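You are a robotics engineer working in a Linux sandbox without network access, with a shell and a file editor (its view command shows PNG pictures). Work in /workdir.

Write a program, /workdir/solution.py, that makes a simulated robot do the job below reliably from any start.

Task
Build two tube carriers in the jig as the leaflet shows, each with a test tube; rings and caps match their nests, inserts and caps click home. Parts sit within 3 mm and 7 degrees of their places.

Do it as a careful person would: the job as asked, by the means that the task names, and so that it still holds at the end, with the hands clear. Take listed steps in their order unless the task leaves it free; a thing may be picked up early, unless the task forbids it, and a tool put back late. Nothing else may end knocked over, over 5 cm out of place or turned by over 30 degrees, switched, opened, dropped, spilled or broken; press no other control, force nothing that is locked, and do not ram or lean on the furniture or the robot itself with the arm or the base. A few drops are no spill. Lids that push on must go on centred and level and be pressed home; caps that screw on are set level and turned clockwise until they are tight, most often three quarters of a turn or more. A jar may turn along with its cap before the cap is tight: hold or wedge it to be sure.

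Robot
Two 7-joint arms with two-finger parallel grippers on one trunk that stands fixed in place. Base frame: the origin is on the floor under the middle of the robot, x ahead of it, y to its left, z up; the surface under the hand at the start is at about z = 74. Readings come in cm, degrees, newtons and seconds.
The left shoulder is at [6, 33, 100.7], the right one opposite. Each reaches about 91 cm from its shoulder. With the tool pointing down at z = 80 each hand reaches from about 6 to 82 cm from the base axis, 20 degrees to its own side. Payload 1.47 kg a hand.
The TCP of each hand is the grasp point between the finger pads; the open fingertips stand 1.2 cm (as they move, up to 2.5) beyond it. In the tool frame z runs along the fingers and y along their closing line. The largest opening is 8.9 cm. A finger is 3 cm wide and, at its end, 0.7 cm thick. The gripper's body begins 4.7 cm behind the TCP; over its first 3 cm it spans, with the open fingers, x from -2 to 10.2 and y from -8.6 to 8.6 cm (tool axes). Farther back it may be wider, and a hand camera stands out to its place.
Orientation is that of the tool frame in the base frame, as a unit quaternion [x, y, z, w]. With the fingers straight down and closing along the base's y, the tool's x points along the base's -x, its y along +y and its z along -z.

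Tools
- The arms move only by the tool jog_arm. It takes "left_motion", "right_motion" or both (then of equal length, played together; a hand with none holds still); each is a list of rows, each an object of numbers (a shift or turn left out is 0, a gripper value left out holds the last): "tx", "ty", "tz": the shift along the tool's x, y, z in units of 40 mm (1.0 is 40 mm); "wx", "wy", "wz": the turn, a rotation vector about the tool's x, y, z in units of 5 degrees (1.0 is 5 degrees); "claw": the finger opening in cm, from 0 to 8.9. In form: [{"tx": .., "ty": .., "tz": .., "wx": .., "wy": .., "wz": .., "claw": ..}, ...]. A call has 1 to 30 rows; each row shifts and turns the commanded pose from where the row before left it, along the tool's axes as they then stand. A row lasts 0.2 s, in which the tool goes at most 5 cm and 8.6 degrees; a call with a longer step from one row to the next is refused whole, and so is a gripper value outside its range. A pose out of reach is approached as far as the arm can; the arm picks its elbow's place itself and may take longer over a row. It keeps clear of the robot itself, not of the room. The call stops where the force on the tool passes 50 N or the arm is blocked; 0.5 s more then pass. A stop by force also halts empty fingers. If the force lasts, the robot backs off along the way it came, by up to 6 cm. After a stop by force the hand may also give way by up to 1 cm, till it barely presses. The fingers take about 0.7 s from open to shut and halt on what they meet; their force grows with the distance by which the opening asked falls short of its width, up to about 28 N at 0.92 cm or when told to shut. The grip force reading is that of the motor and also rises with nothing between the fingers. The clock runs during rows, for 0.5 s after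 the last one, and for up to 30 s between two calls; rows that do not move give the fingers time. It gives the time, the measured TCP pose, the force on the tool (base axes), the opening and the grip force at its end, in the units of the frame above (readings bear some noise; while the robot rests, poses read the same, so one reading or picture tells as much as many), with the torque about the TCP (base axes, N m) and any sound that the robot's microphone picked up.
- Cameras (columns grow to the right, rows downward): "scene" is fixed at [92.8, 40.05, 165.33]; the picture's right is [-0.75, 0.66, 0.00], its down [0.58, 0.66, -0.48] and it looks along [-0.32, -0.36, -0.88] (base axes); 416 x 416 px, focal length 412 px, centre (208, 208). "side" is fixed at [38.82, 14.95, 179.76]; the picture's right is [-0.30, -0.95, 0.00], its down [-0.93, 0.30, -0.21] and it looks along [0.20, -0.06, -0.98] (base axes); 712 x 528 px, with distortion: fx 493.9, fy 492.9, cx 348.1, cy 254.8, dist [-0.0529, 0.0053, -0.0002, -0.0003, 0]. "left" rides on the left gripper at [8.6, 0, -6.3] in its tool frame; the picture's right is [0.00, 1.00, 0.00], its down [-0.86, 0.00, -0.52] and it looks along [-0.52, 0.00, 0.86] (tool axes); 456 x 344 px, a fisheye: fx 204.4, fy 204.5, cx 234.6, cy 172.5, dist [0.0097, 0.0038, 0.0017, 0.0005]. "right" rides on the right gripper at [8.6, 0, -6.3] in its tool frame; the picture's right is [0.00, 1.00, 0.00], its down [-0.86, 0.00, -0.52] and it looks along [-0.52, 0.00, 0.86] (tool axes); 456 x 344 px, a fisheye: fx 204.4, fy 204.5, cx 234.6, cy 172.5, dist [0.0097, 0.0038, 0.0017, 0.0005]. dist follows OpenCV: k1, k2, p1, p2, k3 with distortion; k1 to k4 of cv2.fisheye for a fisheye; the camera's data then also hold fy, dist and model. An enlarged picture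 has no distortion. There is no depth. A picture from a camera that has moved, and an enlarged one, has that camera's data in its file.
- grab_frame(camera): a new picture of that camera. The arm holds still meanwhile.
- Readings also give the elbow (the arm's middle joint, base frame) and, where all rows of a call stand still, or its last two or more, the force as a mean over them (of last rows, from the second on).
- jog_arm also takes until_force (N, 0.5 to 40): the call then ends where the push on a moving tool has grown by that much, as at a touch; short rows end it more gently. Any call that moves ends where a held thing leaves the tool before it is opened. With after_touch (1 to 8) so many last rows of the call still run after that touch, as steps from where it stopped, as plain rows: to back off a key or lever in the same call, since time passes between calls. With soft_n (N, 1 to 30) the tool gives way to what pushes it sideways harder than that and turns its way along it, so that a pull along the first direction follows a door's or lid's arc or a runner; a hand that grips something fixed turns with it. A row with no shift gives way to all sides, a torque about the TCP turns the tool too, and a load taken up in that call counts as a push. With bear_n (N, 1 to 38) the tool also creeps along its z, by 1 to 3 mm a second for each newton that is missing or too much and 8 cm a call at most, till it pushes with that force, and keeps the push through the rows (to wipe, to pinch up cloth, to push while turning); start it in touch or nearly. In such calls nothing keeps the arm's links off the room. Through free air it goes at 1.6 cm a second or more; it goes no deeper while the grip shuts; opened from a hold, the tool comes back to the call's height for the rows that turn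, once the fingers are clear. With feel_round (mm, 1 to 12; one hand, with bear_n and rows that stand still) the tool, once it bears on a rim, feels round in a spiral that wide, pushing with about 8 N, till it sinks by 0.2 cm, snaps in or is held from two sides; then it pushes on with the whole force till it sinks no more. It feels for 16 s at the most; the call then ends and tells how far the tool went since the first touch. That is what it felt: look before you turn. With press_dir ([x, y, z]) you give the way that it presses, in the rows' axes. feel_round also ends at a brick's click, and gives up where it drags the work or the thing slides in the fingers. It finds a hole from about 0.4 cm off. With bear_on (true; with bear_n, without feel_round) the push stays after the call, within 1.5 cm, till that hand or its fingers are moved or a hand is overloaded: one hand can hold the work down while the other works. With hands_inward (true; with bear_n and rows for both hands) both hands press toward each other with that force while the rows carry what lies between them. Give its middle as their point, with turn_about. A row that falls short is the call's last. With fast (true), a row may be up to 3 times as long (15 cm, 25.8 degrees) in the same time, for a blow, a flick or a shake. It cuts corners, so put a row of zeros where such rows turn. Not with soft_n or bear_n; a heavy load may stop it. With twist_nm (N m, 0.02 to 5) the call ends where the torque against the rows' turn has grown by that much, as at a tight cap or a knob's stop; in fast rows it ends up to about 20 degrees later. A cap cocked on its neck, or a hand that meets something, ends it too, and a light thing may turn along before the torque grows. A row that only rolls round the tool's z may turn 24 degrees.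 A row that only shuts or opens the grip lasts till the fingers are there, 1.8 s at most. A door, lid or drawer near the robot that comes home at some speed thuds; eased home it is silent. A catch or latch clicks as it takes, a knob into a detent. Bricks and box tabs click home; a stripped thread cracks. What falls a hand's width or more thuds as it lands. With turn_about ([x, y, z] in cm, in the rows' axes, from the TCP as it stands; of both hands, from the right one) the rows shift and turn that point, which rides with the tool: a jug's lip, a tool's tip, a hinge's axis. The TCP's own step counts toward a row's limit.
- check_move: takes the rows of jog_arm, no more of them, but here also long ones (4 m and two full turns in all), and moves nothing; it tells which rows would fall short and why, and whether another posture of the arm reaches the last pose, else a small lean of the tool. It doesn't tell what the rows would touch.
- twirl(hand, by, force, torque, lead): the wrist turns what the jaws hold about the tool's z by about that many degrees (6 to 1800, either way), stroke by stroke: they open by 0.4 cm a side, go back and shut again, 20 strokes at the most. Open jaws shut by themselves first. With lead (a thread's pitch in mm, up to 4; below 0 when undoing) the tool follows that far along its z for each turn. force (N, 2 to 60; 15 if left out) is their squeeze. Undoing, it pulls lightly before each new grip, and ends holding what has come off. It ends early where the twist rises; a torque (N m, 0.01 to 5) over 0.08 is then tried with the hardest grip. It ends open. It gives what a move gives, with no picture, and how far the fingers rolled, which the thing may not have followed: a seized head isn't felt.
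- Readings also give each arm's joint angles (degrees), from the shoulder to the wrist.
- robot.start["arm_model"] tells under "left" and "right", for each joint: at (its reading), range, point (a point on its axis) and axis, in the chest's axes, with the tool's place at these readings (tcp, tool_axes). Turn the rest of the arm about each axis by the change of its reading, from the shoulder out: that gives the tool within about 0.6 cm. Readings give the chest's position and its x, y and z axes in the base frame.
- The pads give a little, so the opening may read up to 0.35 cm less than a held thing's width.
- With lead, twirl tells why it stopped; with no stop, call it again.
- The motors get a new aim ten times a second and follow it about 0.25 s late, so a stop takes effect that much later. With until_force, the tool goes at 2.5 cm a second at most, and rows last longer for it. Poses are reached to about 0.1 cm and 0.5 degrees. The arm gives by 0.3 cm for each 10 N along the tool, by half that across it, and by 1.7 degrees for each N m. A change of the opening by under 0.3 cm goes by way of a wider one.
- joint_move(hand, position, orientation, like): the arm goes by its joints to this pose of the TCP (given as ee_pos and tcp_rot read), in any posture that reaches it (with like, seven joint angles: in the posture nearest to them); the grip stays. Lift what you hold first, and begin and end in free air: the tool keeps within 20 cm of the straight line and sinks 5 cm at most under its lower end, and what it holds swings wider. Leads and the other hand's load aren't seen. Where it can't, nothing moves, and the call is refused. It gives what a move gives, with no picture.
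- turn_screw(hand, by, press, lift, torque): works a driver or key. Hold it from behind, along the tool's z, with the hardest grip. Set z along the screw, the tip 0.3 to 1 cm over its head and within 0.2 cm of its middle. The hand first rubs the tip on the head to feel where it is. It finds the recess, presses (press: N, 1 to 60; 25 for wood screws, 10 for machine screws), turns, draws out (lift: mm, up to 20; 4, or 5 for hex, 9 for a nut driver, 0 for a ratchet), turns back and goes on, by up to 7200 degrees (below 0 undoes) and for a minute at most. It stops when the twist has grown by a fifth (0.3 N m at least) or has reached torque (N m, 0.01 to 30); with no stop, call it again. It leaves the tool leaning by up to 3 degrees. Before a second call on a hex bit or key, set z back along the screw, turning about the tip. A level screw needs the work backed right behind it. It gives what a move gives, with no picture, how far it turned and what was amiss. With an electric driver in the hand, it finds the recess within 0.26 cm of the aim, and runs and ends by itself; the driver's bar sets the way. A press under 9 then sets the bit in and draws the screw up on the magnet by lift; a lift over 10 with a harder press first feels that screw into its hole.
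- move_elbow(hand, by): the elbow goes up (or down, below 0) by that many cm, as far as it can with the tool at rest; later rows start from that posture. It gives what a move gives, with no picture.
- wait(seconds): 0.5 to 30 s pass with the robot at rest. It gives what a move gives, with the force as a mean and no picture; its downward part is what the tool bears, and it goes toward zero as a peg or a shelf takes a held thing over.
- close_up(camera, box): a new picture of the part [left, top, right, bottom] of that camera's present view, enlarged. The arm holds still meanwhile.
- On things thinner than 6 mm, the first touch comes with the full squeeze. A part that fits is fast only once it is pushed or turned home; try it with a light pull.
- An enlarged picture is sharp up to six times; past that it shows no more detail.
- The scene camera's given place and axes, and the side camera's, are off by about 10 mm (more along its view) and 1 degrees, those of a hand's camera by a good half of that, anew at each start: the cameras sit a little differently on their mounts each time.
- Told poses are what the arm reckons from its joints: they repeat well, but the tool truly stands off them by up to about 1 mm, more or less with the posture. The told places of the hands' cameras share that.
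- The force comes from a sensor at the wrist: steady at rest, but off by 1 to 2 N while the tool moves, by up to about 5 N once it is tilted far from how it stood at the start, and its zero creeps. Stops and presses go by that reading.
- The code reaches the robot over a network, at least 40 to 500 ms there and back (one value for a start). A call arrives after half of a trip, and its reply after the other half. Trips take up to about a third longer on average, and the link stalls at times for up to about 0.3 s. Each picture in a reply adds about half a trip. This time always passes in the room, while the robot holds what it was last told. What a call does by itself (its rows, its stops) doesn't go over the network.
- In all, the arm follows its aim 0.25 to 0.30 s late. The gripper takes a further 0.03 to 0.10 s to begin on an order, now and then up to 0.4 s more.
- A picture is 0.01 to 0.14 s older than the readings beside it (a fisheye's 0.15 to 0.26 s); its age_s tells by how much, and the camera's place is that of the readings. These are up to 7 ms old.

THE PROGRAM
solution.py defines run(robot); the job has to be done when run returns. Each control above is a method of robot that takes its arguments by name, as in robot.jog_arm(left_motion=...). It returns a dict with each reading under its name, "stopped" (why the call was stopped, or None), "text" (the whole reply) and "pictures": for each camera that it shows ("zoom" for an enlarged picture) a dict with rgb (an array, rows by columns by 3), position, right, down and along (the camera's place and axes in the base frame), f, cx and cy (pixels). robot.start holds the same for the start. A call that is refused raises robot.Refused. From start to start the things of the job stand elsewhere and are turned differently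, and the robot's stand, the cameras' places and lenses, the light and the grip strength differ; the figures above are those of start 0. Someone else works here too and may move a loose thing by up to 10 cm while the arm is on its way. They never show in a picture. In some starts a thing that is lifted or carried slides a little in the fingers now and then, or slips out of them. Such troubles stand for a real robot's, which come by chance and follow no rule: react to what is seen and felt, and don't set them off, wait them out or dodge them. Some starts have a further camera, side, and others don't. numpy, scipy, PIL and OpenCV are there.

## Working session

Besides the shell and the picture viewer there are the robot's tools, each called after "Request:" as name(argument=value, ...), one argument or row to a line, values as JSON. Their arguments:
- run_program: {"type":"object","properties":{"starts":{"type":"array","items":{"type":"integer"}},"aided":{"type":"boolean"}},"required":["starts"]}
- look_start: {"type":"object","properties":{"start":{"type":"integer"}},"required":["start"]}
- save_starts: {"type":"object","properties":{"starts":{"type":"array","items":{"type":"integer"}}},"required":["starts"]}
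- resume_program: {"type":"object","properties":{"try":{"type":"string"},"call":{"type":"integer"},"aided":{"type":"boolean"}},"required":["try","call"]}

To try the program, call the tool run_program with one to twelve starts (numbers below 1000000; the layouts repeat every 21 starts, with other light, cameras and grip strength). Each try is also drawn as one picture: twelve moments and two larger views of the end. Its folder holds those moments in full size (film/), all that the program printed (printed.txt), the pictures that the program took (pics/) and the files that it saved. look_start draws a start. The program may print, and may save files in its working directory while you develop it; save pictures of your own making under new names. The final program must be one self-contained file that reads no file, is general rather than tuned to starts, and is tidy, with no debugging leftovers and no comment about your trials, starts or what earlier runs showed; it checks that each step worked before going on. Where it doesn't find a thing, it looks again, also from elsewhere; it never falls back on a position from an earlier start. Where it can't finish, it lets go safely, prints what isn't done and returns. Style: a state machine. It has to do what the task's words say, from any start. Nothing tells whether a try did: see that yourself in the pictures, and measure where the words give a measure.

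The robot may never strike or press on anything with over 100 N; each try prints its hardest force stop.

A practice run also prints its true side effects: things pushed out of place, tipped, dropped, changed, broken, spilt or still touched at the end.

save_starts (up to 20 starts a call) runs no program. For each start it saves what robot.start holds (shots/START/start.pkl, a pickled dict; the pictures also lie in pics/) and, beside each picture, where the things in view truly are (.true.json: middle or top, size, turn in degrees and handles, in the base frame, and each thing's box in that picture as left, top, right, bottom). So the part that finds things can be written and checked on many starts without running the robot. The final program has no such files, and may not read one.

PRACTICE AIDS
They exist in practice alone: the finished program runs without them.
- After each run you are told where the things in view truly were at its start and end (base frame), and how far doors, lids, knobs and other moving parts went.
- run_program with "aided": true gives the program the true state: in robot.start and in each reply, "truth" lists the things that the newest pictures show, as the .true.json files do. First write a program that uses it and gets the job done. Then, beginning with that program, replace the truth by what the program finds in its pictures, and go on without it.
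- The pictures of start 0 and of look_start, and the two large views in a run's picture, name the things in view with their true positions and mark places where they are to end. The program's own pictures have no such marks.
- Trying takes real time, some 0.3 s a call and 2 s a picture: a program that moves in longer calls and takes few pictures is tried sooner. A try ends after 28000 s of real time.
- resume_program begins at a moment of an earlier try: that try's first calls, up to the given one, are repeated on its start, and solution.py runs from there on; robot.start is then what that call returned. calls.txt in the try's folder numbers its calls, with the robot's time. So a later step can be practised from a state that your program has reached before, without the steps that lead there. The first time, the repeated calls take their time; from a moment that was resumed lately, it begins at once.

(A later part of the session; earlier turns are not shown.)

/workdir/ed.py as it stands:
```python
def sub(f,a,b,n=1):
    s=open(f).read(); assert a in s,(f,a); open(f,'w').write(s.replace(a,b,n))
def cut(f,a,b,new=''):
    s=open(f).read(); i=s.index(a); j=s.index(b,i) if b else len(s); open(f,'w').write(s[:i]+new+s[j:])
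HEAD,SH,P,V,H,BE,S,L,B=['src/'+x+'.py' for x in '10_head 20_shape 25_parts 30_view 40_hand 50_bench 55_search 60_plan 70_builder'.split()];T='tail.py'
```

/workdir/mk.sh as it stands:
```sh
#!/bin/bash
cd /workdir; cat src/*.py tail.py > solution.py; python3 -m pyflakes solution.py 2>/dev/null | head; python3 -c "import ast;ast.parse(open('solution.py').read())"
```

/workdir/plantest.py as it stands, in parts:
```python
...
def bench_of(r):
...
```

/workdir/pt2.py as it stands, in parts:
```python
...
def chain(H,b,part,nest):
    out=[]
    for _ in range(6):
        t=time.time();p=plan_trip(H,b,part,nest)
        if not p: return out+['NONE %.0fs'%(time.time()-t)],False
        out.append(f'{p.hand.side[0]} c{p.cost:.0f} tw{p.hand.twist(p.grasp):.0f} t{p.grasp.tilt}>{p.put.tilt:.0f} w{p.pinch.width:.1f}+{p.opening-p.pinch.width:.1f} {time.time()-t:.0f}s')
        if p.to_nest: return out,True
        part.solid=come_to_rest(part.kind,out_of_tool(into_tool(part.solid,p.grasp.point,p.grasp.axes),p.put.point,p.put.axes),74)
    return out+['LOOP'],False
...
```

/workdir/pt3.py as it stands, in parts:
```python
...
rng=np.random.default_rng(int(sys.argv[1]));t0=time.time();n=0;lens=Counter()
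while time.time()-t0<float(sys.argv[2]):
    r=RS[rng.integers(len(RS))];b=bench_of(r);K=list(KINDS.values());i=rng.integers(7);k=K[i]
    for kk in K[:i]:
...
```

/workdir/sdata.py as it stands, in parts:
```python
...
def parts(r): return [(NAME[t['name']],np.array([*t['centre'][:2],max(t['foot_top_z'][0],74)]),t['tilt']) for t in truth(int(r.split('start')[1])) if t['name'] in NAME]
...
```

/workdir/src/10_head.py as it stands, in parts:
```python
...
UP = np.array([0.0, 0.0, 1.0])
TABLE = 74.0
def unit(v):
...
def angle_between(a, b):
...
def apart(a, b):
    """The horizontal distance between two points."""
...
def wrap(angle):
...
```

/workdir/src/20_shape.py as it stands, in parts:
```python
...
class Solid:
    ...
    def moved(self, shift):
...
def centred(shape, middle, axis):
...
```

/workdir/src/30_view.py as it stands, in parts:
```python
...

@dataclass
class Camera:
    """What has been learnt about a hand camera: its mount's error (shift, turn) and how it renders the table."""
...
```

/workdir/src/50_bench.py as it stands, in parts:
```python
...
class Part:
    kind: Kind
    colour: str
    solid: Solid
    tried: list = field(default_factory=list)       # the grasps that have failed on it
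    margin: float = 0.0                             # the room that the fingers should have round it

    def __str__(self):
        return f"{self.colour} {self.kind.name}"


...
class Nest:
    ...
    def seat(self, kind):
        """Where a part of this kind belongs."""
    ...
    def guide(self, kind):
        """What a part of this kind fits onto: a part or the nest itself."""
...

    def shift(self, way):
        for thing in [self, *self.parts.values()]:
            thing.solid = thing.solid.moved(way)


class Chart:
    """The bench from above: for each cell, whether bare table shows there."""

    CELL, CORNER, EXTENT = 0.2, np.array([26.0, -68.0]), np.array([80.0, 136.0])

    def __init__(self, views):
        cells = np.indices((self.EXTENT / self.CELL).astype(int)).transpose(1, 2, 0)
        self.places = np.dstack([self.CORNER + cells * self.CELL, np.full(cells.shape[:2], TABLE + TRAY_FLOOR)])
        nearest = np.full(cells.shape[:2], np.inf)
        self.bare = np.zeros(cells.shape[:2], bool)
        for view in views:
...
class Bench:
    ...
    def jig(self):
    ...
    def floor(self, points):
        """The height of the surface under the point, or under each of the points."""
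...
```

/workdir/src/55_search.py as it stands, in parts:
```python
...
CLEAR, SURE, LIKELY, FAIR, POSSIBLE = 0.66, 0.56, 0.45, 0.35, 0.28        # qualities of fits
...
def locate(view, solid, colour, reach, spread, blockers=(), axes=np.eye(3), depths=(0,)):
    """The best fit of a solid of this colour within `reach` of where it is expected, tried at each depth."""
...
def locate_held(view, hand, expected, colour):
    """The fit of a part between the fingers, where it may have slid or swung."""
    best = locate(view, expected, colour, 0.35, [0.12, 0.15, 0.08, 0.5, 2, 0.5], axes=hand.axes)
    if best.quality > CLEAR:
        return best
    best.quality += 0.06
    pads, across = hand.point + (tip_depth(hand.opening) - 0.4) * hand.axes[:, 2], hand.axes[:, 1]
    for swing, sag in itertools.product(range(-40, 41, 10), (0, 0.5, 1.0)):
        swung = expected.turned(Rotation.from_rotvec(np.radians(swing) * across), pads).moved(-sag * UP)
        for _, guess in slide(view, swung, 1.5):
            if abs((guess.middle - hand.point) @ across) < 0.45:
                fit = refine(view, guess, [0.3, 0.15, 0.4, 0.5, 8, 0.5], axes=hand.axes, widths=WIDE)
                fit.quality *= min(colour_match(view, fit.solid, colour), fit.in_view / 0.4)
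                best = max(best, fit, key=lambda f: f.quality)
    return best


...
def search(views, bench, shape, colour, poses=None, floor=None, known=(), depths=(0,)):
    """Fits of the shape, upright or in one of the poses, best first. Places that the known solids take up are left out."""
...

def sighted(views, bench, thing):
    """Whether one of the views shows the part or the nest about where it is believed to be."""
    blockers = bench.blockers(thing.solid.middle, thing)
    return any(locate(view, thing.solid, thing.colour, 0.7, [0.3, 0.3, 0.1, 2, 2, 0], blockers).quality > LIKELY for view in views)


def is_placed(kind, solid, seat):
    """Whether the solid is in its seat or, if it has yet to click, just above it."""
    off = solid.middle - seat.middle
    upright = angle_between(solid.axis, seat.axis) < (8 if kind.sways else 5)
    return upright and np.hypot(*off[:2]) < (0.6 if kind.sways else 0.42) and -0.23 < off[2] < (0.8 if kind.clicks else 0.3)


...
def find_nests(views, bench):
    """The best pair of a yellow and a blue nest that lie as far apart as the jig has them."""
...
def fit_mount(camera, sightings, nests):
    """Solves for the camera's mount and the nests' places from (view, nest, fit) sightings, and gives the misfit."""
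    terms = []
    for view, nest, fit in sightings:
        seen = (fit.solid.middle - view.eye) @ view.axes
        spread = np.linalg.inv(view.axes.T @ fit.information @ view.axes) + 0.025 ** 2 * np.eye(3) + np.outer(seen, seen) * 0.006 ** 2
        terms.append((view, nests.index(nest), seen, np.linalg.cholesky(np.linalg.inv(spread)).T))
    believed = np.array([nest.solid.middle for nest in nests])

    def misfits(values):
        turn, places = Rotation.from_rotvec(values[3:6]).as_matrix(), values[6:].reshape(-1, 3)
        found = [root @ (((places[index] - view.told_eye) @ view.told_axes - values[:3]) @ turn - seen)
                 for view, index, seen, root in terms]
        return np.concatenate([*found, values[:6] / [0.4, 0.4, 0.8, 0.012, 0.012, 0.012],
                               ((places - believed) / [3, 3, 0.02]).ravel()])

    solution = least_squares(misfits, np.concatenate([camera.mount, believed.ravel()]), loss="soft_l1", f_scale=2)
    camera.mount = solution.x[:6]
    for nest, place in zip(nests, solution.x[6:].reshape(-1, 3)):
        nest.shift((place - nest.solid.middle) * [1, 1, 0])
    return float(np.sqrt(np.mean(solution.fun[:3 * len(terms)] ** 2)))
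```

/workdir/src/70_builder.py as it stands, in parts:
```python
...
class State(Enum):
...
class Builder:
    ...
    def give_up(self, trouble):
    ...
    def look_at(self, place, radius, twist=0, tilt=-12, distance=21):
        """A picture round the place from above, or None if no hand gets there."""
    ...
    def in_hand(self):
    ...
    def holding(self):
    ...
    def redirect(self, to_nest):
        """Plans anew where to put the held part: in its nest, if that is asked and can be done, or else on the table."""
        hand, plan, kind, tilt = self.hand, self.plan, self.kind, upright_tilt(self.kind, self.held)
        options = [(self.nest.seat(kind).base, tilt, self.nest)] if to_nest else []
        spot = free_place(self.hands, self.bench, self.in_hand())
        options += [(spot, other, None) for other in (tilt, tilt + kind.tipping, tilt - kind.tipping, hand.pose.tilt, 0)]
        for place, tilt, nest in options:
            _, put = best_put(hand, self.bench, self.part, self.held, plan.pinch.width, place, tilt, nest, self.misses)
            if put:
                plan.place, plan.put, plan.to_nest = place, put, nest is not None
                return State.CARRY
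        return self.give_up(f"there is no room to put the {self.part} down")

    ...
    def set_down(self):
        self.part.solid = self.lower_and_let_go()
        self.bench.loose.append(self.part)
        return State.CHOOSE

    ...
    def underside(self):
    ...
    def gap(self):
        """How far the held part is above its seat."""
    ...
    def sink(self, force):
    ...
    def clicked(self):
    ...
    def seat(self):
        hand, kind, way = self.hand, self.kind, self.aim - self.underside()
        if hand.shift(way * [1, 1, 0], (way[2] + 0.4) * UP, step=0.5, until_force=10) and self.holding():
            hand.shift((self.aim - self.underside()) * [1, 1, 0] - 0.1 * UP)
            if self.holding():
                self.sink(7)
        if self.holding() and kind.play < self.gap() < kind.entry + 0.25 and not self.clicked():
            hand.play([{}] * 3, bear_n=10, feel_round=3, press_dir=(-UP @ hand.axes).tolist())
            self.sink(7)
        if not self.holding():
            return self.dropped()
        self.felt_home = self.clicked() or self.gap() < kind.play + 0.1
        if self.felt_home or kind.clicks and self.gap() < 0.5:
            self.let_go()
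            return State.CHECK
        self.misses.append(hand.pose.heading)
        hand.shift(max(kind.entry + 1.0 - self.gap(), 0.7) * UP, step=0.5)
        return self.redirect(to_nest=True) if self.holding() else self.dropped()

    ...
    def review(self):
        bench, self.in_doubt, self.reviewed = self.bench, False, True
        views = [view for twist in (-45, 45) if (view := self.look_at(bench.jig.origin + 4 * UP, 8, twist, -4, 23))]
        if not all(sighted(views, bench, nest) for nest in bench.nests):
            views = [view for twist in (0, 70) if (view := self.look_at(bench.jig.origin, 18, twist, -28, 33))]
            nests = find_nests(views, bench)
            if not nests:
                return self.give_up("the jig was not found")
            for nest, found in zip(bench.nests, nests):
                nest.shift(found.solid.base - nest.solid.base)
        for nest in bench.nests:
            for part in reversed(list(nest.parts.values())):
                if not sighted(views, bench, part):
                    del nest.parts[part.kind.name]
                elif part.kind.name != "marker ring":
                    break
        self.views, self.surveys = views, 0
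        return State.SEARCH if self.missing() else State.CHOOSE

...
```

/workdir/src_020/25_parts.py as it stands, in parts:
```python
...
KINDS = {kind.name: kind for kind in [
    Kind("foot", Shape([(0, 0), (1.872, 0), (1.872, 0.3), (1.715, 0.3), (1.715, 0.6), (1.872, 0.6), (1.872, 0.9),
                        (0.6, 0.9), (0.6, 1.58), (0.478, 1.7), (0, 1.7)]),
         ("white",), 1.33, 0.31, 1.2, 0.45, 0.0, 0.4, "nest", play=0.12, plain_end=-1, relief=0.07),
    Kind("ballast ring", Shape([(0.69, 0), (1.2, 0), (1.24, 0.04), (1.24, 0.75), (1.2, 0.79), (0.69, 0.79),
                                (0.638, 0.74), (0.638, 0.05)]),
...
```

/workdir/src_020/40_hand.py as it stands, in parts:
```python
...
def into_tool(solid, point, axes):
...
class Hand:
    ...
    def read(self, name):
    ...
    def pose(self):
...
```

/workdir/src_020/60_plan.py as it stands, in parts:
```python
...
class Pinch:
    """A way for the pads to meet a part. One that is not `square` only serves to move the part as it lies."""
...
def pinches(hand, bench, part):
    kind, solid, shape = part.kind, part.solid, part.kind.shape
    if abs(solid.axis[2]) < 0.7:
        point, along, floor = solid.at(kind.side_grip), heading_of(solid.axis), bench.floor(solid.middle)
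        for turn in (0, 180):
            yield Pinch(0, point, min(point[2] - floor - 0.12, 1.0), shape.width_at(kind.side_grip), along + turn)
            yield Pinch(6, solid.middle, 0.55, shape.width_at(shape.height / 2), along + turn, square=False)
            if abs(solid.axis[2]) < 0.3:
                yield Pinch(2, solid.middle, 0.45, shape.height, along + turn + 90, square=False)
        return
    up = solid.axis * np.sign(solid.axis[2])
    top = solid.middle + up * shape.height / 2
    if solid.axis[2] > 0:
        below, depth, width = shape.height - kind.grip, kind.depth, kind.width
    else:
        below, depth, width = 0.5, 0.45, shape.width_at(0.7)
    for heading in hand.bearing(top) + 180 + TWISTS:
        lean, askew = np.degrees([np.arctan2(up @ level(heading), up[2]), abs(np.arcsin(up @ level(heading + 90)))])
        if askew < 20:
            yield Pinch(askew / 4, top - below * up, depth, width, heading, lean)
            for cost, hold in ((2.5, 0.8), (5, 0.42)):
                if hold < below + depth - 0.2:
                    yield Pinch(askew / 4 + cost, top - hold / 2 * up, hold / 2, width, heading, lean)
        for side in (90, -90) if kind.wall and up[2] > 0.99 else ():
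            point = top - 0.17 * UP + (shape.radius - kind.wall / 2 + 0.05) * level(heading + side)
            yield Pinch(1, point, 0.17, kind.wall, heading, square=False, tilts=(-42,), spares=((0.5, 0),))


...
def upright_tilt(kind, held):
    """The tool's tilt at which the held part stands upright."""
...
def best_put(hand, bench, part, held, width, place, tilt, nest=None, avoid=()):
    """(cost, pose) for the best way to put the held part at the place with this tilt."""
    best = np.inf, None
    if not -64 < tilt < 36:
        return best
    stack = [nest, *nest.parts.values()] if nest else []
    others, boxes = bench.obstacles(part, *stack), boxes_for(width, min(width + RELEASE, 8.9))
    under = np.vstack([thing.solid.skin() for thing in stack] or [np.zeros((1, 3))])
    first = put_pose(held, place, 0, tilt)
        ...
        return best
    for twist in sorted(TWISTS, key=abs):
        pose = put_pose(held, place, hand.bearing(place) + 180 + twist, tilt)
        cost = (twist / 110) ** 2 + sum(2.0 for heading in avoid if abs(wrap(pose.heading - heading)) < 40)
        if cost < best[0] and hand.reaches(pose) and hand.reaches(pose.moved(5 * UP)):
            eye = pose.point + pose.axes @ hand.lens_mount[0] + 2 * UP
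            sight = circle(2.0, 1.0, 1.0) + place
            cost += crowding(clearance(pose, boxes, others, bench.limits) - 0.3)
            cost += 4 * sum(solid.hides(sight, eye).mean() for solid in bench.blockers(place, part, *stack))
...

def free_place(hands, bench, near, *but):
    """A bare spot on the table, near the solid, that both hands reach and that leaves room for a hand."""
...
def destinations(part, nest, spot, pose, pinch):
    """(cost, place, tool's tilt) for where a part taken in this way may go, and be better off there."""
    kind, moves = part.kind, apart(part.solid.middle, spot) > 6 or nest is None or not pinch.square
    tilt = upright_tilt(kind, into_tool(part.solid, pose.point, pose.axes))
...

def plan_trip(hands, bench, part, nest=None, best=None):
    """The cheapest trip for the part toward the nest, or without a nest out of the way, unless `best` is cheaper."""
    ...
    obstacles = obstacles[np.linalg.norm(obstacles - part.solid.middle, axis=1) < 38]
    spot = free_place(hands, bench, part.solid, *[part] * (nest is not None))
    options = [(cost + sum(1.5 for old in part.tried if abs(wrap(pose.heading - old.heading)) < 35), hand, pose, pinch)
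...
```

```bash
cd /workdir; cat > fr2.py <<'EOF'
import sys,glob,re,collections,numpy as np
G=collections.defaultdict(list);np.set_printoptions(suppress=True,precision=2,linewidth=160)
for r in sorted(sum((glob.glob(f'runs/{a}_*') for a in sys.argv[1:]),[])):
    L=open(r+'/log.txt').read().split('\n');kind=''
    for i,l in enumerate(L):
        if l.startswith('CHOOSE>INSPECT'): kind=l.split()[6];tilt=float(re.search(r'put tw \S+ tilt (\S+)',l)[1])
        if l.startswith('ALIGN>SEAT') and abs(tilt)<20:
            d=[eval(x) for x in re.findall(r'd(\[[^\]]*\])',l)];q=[float(x) for x in re.findall(r'q(\S+)',l)]
            R=[eval(re.search(r'rel (\S+)',x)[1]) for x in L[i+1:i+5] if "'until_force': 7" in x and 'rel' in x];C=[x for x in L[i+1:i+12] if x.startswith('CHECK>CHOOSE')]
            if R and C and len(d)>1:
                c=eval(re.findall(r'd(\[[^\]]*\])',C[0])[0]);G[kind].append([*d[0],*(np.array(R[-1])-d[1])[:2],R[-1][2],*(np.array(c)-d[1])[:2],c[2],*q[:2],float(re.search(r'q(\S+)',C[0])[1])])
print('held(3) | home-aim(2) gap | check-guide(2) z | q held guide check')
for k,g in G.items(): g=np.array(g);print(k[:4],len(g),np.median(g,0),'\n     sd',g.std(0),'min',g.min(0)[-3:])
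EOF
python3 fr2.py 018 019 020 021
```

```text
held(3) | home-aim(2) gap | check-guide(2) z | q held guide check
foot 70 [-0.04  0.    0.09 -0.01  0.    0.04 -0.01  0.01  0.05  0.59  0.8   0.83] 
     sd [0.04 0.06 0.04 0.05 0.03 0.05 0.05 0.04 0.04 0.08 0.04 0.04] min [0.44 0.69 0.7 ]
ball 60 [ 0.01  0.01  0.01 -0.05  0.    0.04 -0.06  0.    0.04  0.78  0.76  0.81] 
     sd [0.04 0.07 0.03 0.03 0.03 0.03 0.04 0.05 0.03 0.04 0.07 0.04] min [0.66 0.57 0.69]
body 55 [-0.04  0.01  0.05 -0.08 -0.01  0.09 -0.04 -0.01  0.07  0.7   0.6   0.83] 
     sd [0.04 0.06 0.18 0.05 0.04 0.03 0.06 0.05 0.04 0.04 0.07 0.04] min [0.53 0.43 0.74]
mark 54 [ 0.    0.03  0.02 -0.07  0.    0.04 -0.07 -0.01  0.06  0.73  0.61  0.8 ] 
     sd [0.05 0.06 0.07 0.05 0.04 0.04 0.06 0.05 0.04 0.04 0.07 0.04] min [0.65 0.46 0.64]
inse 55 [-0.04  0.04  0.06 -0.09  0.    0.08 -0.03 -0.01  0.09  0.81  0.58  0.85] 
     sd [0.04 0.06 0.04 0.05 0.06 0.03 0.06 0.06 0.04 0.05 0.06 0.03] min [0.67 0.46 0.74]
tube 44 [ 0.02  0.01  0.06 -0.08 -0.02  0.01 -0.   -0.02  0.05  0.7   0.71  0.77] 
     sd [0.04 0.04 0.03 0.05 0.04 0.03 0.07 0.06 0.03 0.02 0.05 0.06] min [0.66 0.59 0.62]
cap 35 [ 0.02  0.02  0.01 -0.11  0.    0.    0.    0.   -0.01  0.86  0.76  0.89] 
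     sd [0.05 0.06 0.05 0.06 0.07 0.05 0.06 0.06 0.04 0.04 0.05 0.04] min [0.78 0.65 0.76]
```

```bash
cd /workdir; cat > e.py <<'EOF'
from ed import *
# seating
sub(B,'''        if self.holding() and kind.play < self.gap() < kind.entry + 0.25 and not self.clicked():
''','''        if self.holding() and kind.play < self.gap() < 0.35 and not self.clicked():
            self.sink(13)
        if self.holding() and kind.play < self.gap() < kind.entry + 0.25 and not self.clicked():
''')
sub(B,'''        if self.felt_home or kind.clicks and self.gap() < 0.5:
''','''        if self.felt_home and not kind.sways and apart(self.underside(), self.nest.solid.base) > 0.3:
            self.nest.move_to(self.underside())
        if self.felt_home or kind.clicks and self.gap() < 0.5:
''')
cut(BE,'    def shift(self, way):','\n\nclass Chart','''    def move_to(self, place):
        way = (place - self.solid.base) * [1, 1, 0]
        for thing in [self, *self.parts.values()]:
            thing.solid = thing.solid.moved(way)
''')
sub(S,'nest.shift((place - nest.solid.middle) * [1, 1, 0])','nest.move_to(place)')
cut(S,'def sighted(','def is_placed','''def sighting(views, bench, thing):
    """The solid of the part or the nest as the views show it about where it is believed to be, or None."""
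    blockers = bench.blockers(thing.solid.middle, thing)
    fits = [locate(view, thing.solid, thing.colour, 0.7, [0.3, 0.3, 0.1, 2, 2, 0], blockers) for view in views]
    best = max(fits, key=lambda fit: fit.quality, default=None)
    return best.solid if best and best.quality > LIKELY else None


''')
cut(B,'        if not all(sighted(views, bench, nest)','        for nest in bench.nests:\n            for part in reversed','''        rings = [sighting(views, bench, nest) for nest in bench.nests]
        if not all(rings):
            views = [view for twist in (0, 70) if (view := self.look_at(bench.jig.origin, 18, twist, -28, 33))]
            rings = [nest.solid for nest in find_nests(views, bench)]
        if not rings:
            return self.give_up("the jig was not found")
        for nest, ring in zip(bench.nests, rings):
            nest.move_to(ring.base)
''')
sub(B,'''        for nest in bench.nests:
            for part in reversed(list(nest.parts.values())):
                if not sighted(views, bench, part):''','''            for part in reversed(list(nest.parts.values())):
                if not sighting(views, bench, part):''')
sub(S,'''    best = locate(view, expected, colour, 0.35,''','''    colour = "shaded white" if colour == "white" else colour
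    best = locate(view, expected, colour, 0.35,''')
# planner
sub(BE,'''    margin: float = 0.0  ''','''    spots: list = field(default_factory=list)       # the places where it has been set down
    margin: float = 0.0  ''')
sub(L,'yield Pinch(6, solid.middle, 0.55,','yield Pinch(6, solid.middle, 0.45,')
sub(L,'''(twist / 110) ** 2 + sum(2.0 for heading in avoid if abs(wrap(pose.heading - heading)) < 40)
''','''(twist / 110) ** 2 + sum(2.0 for heading in avoid if abs(wrap(pose.heading - heading)) < 40)
        axis = pose.axes @ held.axis
        if abs(axis[2]) < 0.7 and not part.kind.symmetric:       # a lying part is best taken from its top
            cost += 1.5 * (1 + axis[0])
''')
cut(L,'def free_place(','@dataclass\nclass Plan','''def free_place(hands, bench, part, near, *but):
    """A new, bare spot for the part, near the point, that both hands reach and that leaves room for a hand."""
    obstacles = bench.obstacles(*but)[::5]
    places = [np.array([x, y, TABLE]) for x in range(38, 62, 2) for y in range(-24, 25, 2)]
    places = [place for place in places if bench.floor(place) == TABLE]

    def cost(place):
        room = np.hypot(*(obstacles - place)[:, :2].T).min()
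        far = max(apart(place, hand.shoulder) for hand in hands)
        stale = sum(max(7 - apart(place, spot), 0) for spot in part.spots)
        return 10 * max(9 - room, 0) + 3 * max(far - 64, 0) + stale + 0.1 * apart(place, near)

    return min(places, key=cost)


''')
cut(L,'    kind, moves = part.kind','def plan_trip','''    kind = part.kind
    tilt = upright_tilt(kind, into_tool(part.solid, pose.point, pose.axes))
    if pinch.square:
        if nest:
            yield 0, nest.seat(kind).base, tilt
        leans = ((8, 0), (10, kind.tipping / 2), (13, kind.tipping), (20, 90), (23, 115 if kind.tipping < 45 else 100))
        for (cost, lean), way in itertools.product(leans, (1, -1)):
            if lean < max(abs(wrap(pose.tilt - tilt)) - 15, 90):
                yield cost, spot, wrap(tilt + way * lean)
    yield 10 + angle_between(part.solid.axis, UP) / 9, spot, pose.tilt


''')
sub(L,'free_place(hands, bench, part.solid, *[part]','free_place(hands, bench, part, part.solid.middle, *[part]')
sub(B,'free_place(self.hands, self.bench, self.in_hand())','free_place(self.hands, self.bench, self.part, self.in_hand().middle)',2)
sub(B,'''        self.bench.loose.append(self.part)
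        return State.CHOOSE''','''        self.part.spots.append(self.part.solid.middle)
        self.bench.loose.append(self.part)
        return State.CHOOSE''')
sub('pt2.py',"p.put.point,p.put.axes),74)","p.put.point,p.put.axes),74);part.spots.append(part.solid.middle)")
sub('pt3.py',"i=rng.integers(7)","i=int(rng.choice(eval(sys.argv[3])))")
EOF
python3 e.py; ./mk.sh; grep -n "nest.shift\|sighted" src/*.py; (python3 pt3.py 1 400 '[5]' > o0.txt 2>&1 &  python3 pt3.py 2 400 '[5]' > o1.txt 2>&1; wait); cat o0.txt o1.txt | cut -c1-230
```

```text
start57 tube [48.4 -0.1 74.6] [-0.89 -0.45  0.  ] jig [ 3.6 -6.4  0.6] ['NONE 5s']
start17 tube [71.8  4.2 74.6] [ 0.07 -1.    0.  ] jig [-3.4  5.2  0.6] ['NONE 3s']
_start2 tube [ 66.3 -12.3  74.6] [0.98 0.22 0.  ] jig [-10.    0.3   0.6] ['NONE 5s']
start18 tube [56.8  5.2 74.6] [0.37 0.93 0.  ] jig [-8.2 -5.8  0.6] ['NONE 7s']
284 Counter({1: 164, 2: 116, 0: 4})
_start4 tube [63.7 -4.2 74.6] [-0.09  1.    0.  ] jig [1.3 6.  0.6] ['NONE 6s']
start10 tube [ 59.4 -17.3  74.6] [0.99 0.15 0.  ] jig [ 9.3 -3.5  0.6] ['NONE 3s']
_start4 tube [54.9 -0.7 76.3] [ 0.43 -0.9   0.  ] jig [-2.3 -2.7  2.3] ['NONE 6s']
_start4 tube [ 59.5 -13.4  74.6] [ 0.98 -0.22  0.  ] jig [10.4  1.7  0.6] ['NONE 5s']
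240 Counter({1: 137, 2: 99, 0: 4})
```

```bash
cd /workdir; cat > pt4.py <<'EOF'
from pt2 import *
for r,m,ax in(('runs/021_start5',[73.5,-7.6,74.64],[-.89,-.45,0]),('runs/021_start7',[46.6,-24.5,74.64],[.83,.56,0])):
    b=bench_of(r);K=list(KINDS.values())
    for kk in K[:6]:
        for nest in b.nests[:1 if kk.name=='tube' else 2]:
            p=[p for p in b.loose if p.kind is kk][0];b.loose.remove(p);p.solid=nest.seat(kk);nest.parts[kk.name]=p
    part=[p for p in b.loose if p.kind is K[5]][0];part.solid=centred(K[5].shape,np.array(m),unit(ax));print(chain(H,b,part,b.nests[1]))
EOF
python3 pt4.py; (python3 pt3.py 3 450 '[0,1,2,3,4,6]' > o0.txt 2>&1 &  python3 pt3.py 4 450 '[0,1,2,3,4,6]' > o1.txt 2>&1; wait); cat o0.txt o1.txt | cut -c1-230
```

```text
(['NONE 2s'], False)
(['r c23 tw-68 t0>0 w7.5+1.4 1s', 'r c5 tw137 t32>-58 w1.3+1.5 0s'], True)
start57 ballast ring [ 46.8 -17.8  75.2] [0.79 0.61 0.  ] jig [ 6.1 11.2  1.2] ['NONE 2s']
_start1 ballast ring [ 57.5 -21.7  75.6] [1. 0. 0.] jig [  5.9 -33.6   1.6] ['NONE 1s']
_start5 cap [67.8  1.5 76.5] [1.  0.1 0. ] jig [0.5 0.  2.5] ['NONE 4s']
start18 ballast ring [68.1  1.  75.2] [ 0.92 -0.4   0.  ] jig [-4.   5.5  1.2] ['NONE 2s']
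start16 ballast ring [61.9 -1.8 75.2] [-0.99  0.14  0.  ] jig [ 5.2 -5.4  1.2] ['NONE 2s']
157 Counter({1: 79, 2: 48, 3: 24, 0: 5, 4: 1})
start10 cap [ 57.5 -10.4  74.8] [-0.19 -0.98  0.  ] jig [ 2.3 -5.3  0.8] ['NONE 6s']
151 Counter({1: 66, 2: 56, 3: 27, 0: 1, 4: 1})
```

```bash
cd /workdir && ./mk.sh && wc -l src/*.py solution.py && python3 -m pyflakes solution.py 2>&1 | head; ls runs | tail -5; cat tail.py
```

```text
    61 src/10_head.py
   190 src/20_shape.py
    67 src/25_parts.py
   220 src/30_view.py
   283 src/40_hand.py
   148 src/50_bench.py
   367 src/55_search.py
   269 src/60_plan.py
   496 src/70_builder.py
  2248 solution.py
  4349 total
python3.13: No module named pyflakes
021_start17
021_start3
021_start5
021_start7
021_start9


# ---- dev logging
import pickle, time, re
_T0=time.time();_LOG=open('log.txt','w');_B=[None];_N=[0];_FITS=[]
def _log(*a): _LOG.write(' '.join(str(x) for x in a)+'\n');_LOG.flush()
def _r(v,n=2): return str(np.round(np.asarray(v,float),n).tolist()).replace(' ','')
def _wrap_state(name):
    f=getattr(Builder,name)
    def g(self):
        _B[0]=self;_FITS.clear();t0=time.process_time();r=f(self);x=''
        if time.time()-_T0>3000 and r not in(State.FINISH,State.DONE): r=self.give_up('DEV time cap')
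        if name=='choose' and r is State.INSPECT:
            p=self.plan;x=f'{p.part} {self.nest and self.nest.colour} {p.hand.side} w{p.pinch.width:.1f} cost {p.cost:.1f} at {_r(p.part.solid.base,1)} ax {_r(p.part.solid.axis,1)} tw {p.hand.twist(p.grasp):.0f} tilt {p.grasp.tilt} op {p.opening-p.pinch.width:.1f} put tw {p.hand.twist(p.put):.0f} tilt {p.put.tilt:.0f} nest {p.to_nest}'
        if name=='calibrate': x=' '.join(_r(h.camera.mount[:3])+_r(np.degrees(h.camera.mount[3:])) for h in self.hands)+' '.join(_r(n.solid.base) for n in self.bench.nests)
        if name=='search': x=f'missing {dict(self.missing())} holders {len(self.bench.holders)}'
        if name in('inspect','align','check','review') and _FITS:
            x=' | '.join(f'q{f_.quality:.2f} v{f_.in_view:.1f} d{_r((f_.solid.base-s.base)@frame_about(UP,level(self.hand.pose.heading)))} a{angle_between(f_.solid.axis,s.axis):.1f}' for v,s,f_ in _FITS[:8])
            v=_FITS[0][0];im=((v.rgb[:,:,::-1]/255.)**.8*255).astype(np.uint8).copy()
            for v_,s,f_ in _FITS[:4]:
                if v_ is v:
                    for q in v.project(outline(v,f_.solid,(),6)[0]): cv2.circle(im,tuple(int(c) for c in np.round(q*16)),12,(0,255,0),-1,cv2.LINE_AA,4)
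            _N[0]+=1;cv2.imwrite(f'o{_N[0]:03d}_{name}_{self.kind.name[:4]}.jpg',im);x=f'o{_N[0]:03d} '+x
        _log(f'{name.upper()}>{r.name} t{self.link.readings["t"]:.0f} cpu{time.process_time()-t0:.0f} j3 {self.hand.read("joint angles")[2]:.0f}',x,self.trouble or '')
        return r
    setattr(Builder,name,g)
for _s in State:
    if _s is not State.DONE:_wrap_state(_s.name.lower())
_depth=[0]
def _wrap_fit(name):
    f=globals()[name]
    def g(view,solid,*a,**k):
        _depth[0]+=1
        try:r=f(view,solid,*a,**k)
        finally:_depth[0]-=1
        if not _depth[0]:_FITS.append((view,a[0] if name=='locate_held' else solid,r))
        return r
    globals()[name]=g
def _wrap_quiet(name):
    f=globals()[name]
    def g(*a,**k):
        _depth[0]+=1
        try:r=f(*a,**k)
        finally:_depth[0]-=1
        if not _depth[0] and _B[0].calibrated and len(_B[0].attempts):(r and r[0].quality>.3) and _log('   search',a[3],len(a[4] or []) if len(a)>4 else '',[(round(float(x.quality),2),_r(x.solid.middle,1),_r(x.solid.axis,1)) for x in r[:3]])
        return r
    globals()[name]=g
_wrap_fit('locate');_wrap_fit('locate_held');_wrap_fit('refine');_wrap_quiet('search')
_play=Link.play
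def _p(self,motions,**lim):
    ok=_play(self,motions,**lim);r=self.readings;b=_B[0]
    extra={k:v for k,v in r.items() if k not in('pictures','text','t','truth') and not k.startswith(('left','right','chest','stopped','stops so'))}
    txt=[l[:170] for l in r['text'].split('\n') if not re.match('left_|right_|chest|t:|stopped in row|stops so|heard',l) and 'joints allow' not in l]
    if txt: extra['txt']=txt
    if lim or not ok or extra or (len(motions)==1 and 'claw' in list(motions.values())[0][0] and len(list(motions.values())[0])==1):
        h=b.hand;x=''
        if b.held is not None and b.plan.to_nest:
            x='rel '+_r((b.underside()-b.nest.seat(b.kind).base)@frame_about(UP,level(h.pose.heading)))
        elif b.plan: x='err '+_r(h.point-b.plan.grasp.point)
        _log('    ',{k:v for k,v in lim.items() if k!='press_dir'},x,'F',_r(np.array(h.read('contact_force'))@frame_about(UP,level(h.pose.heading)),1),'w',h.opening,re.sub(r'stopped in row (\d+) \(\w+ hand\): the force on the tool changed by as much as was asked.*',r'TOUCH\1',str(r['stopped'] or ''))[:150],extra or '')
    return ok
Link.play=_p

_tp=Hand.take_posture
def _t(self,pose,j):
    j0=self.joints;_tp(self,pose,j);_log('     posture',self.side,_r(j0,0),_r(j,0),_r(self.joints,0))
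Hand.take_posture=_t

_TRUTH=[[]];_TN={'ballast ring':'ballast ring','body':'carrier body','foot':'carrier foot','insert':'carrier insert','tube':'empty test tube','marker ring':'marker ring','cap':'test tube cap'}
def _true(kind,near):
    c=[t for t in _TRUTH[0] if t['name']==_TN[kind.name]]
    if not c: return ''
    t=min(c,key=lambda t:apart(np.array(t['centre'],float),near));return f"TRUE {_r(t['centre'],1)} tilt {t.get('tilt')} yaw {t.get('yaw')}"
def _save(view,solid,name):
    im=((view.rgb[:,:,::-1]/255.)**.8*255).astype(np.uint8).copy()
    if solid is not None:
        for q in view.project(outline(view,solid,(),6)[0]): cv2.circle(im,tuple(int(c) for c in np.round(q*16)),12,(0,255,0),-1,cv2.LINE_AA,4)
    _N[0]+=1;cv2.imwrite(f'o{_N[0]:03d}_{name}.jpg',im);return f'o{_N[0]:03d}'
_anyhow=locate_anyhow
def locate_anyhow(view,bench,kind,*a):
    _depth[0]+=1;f=_anyhow(view,bench,kind,*a);_depth[0]-=1
    return f
_ident=identify
def identify(view,bench,kind,colour,place,*but):
    f=_ident(view,bench,kind,colour,place,*but);s=f.solid;o=_save(view,s,'ident_'+kind.name[:4])
    v=_B[0].hand.lens;pickle.dump(dict(pic=view.pic,mount=view.camera.mount,tc=view.camera.table_colour,blockers=[vars(b) for b in view.blockers],kind=kind.name,colour=colour,place=place,
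        known=[(next((k for k in KINDS if KINDS[k].shape is x.shape),'nest' if x.shape is NEST else 'holder'),x.base,x.axis) for x in bench.solids(*but)],truth=_TRUTH[0]),open(o+'.pkl','wb'))
    _log('  IDENT',o,kind.name,'at',_r(place,1),f'-> q{f.quality:.2f}',_r(s.middle,1),_r(s.axis),_true(kind,s.middle));return f
_vi=View.__init__
def _v(self,picture,*a):
    _vi(self,picture,*a);self.pic=picture
View.__init__=_v
class _Spy:
    def __init__(s,r): s._r=r
    def __getattr__(s,n):
        f=getattr(s._r,n)
        if n not in('close_up','grab_frame'): return f
        def g(**k):
            x=f(**k);_TRUTH[0]=(x.get('truth') or []);_TRUTH[0]=_TRUTH[0]['things'] if isinstance(_TRUTH[0],dict) else _TRUTH[0];return x
        return g
_insp=Builder.inspect
def _i(self):
    r=_insp(self)
    if _FITS and not self.kind.symmetric and _FITS[0][2].quality>.4:
        v,_,f=_FITS[0];k=self.kind;s=centred(k.shape,f.solid.middle,-f.solid.axis)
        if k.name=='foot': s=s.moved(-0.8*f.solid.axis)
        g=locate(v,s,self.part.colour,.4,[.3,.3,.02,0,0,0],self.bench.blockers(s.middle,self.part))
        _log('   flip',k.name,f'q{g.quality:.2f}',[None if h is None else round(h,3) for h in (hollowness(v,k,f.solid),hollowness(v,k,g.solid))],_true(k,s.middle))
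    return r
Builder.inspect=_i
_run=run
def run(robot):
    _STRESS.update(on='truth' in robot.start,rng=np.random.default_rng(int(np.asarray(robot.start['pictures']['left']['rgb']).sum())))
    _STRESS['k0']=_STRESS['rng'].integers(0,6)
    _run(_Spy(robot))
_STRESS={'modes':{}}
def _mode(b):
    if not _STRESS['on'] or not b.held or not b.plan.to_nest: return None
    key=(b.kind.name,len(b.steps_left()))
    if key not in _STRESS['modes']:
        _STRESS['modes'][key]=_STRESS['rng'].choice(['none','carry','tumble','seat'],p=[.45,.15,.15,.25]) if list(KINDS).index(b.kind.name)>=_STRESS['k0'] else 'none'
    return key,_STRESS['modes'][key]
def _drop(b,rows,key):
    _log('  STRESS',key,_STRESS['modes'][key]);_STRESS['modes'][key]='none'
    rows[max(len(rows)-2,0)]['claw']=min(b.plan.pinch.width+.7,8.9);b.hand.play(rows+[{}]*4);b.hand.shift(1.5*UP);b.hand.grip(0)
_trav=Builder.travel
def _tr(self,goal,opening=None):
    m=_mode(self);h=self.hand;rng=_STRESS['rng']
    if m and m[1] in('carry','tumble'):
        poses=path(h,self.bench,goal,boxes_for(h.opening,h.opening,self.held),1.8);poses=poses[:max(3,int(len(poses)*rng.uniform(.25,.9)))]
        if m[1]=='tumble':
            p=poses[-1].moved(3*UP);q=Pose(p.point,p.heading,rng.uniform(-62,-35));poses+=[p]+h.route(p,q)+[q]*2
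        _drop(self,h.rows(poses),m[0]);return False
    return _trav(self,goal,opening)
Builder.travel=_tr
_seat=Builder.seat
def _s(self):
    m=_mode(self);h=self.hand
    if m and m[1]=='seat':
        way=self.aim-self.underside();u=_STRESS['rng'].uniform(.3,1.1)
        h.shift(way*[1,1,0]*min(u,1));_drop(self,[{},{}],m[0]);r=self.dropped();_log('SEAT>'+r.name);return r
    return _seat(self)
Builder.seat=_s
_corr=corroborate
def corroborate(view,bench,kind,colour,solid,eye):
    _depth[0]+=1;f=_corr(view,bench,kind,colour,solid,eye);_depth[0]-=1;s=f.solid
    _log('  SECOND',_save(view,s,'second_'+kind.name[:4]),f'q{f.quality:.2f}',_r(s.middle,1),_r(s.axis),_true(kind,s.middle));return f
```

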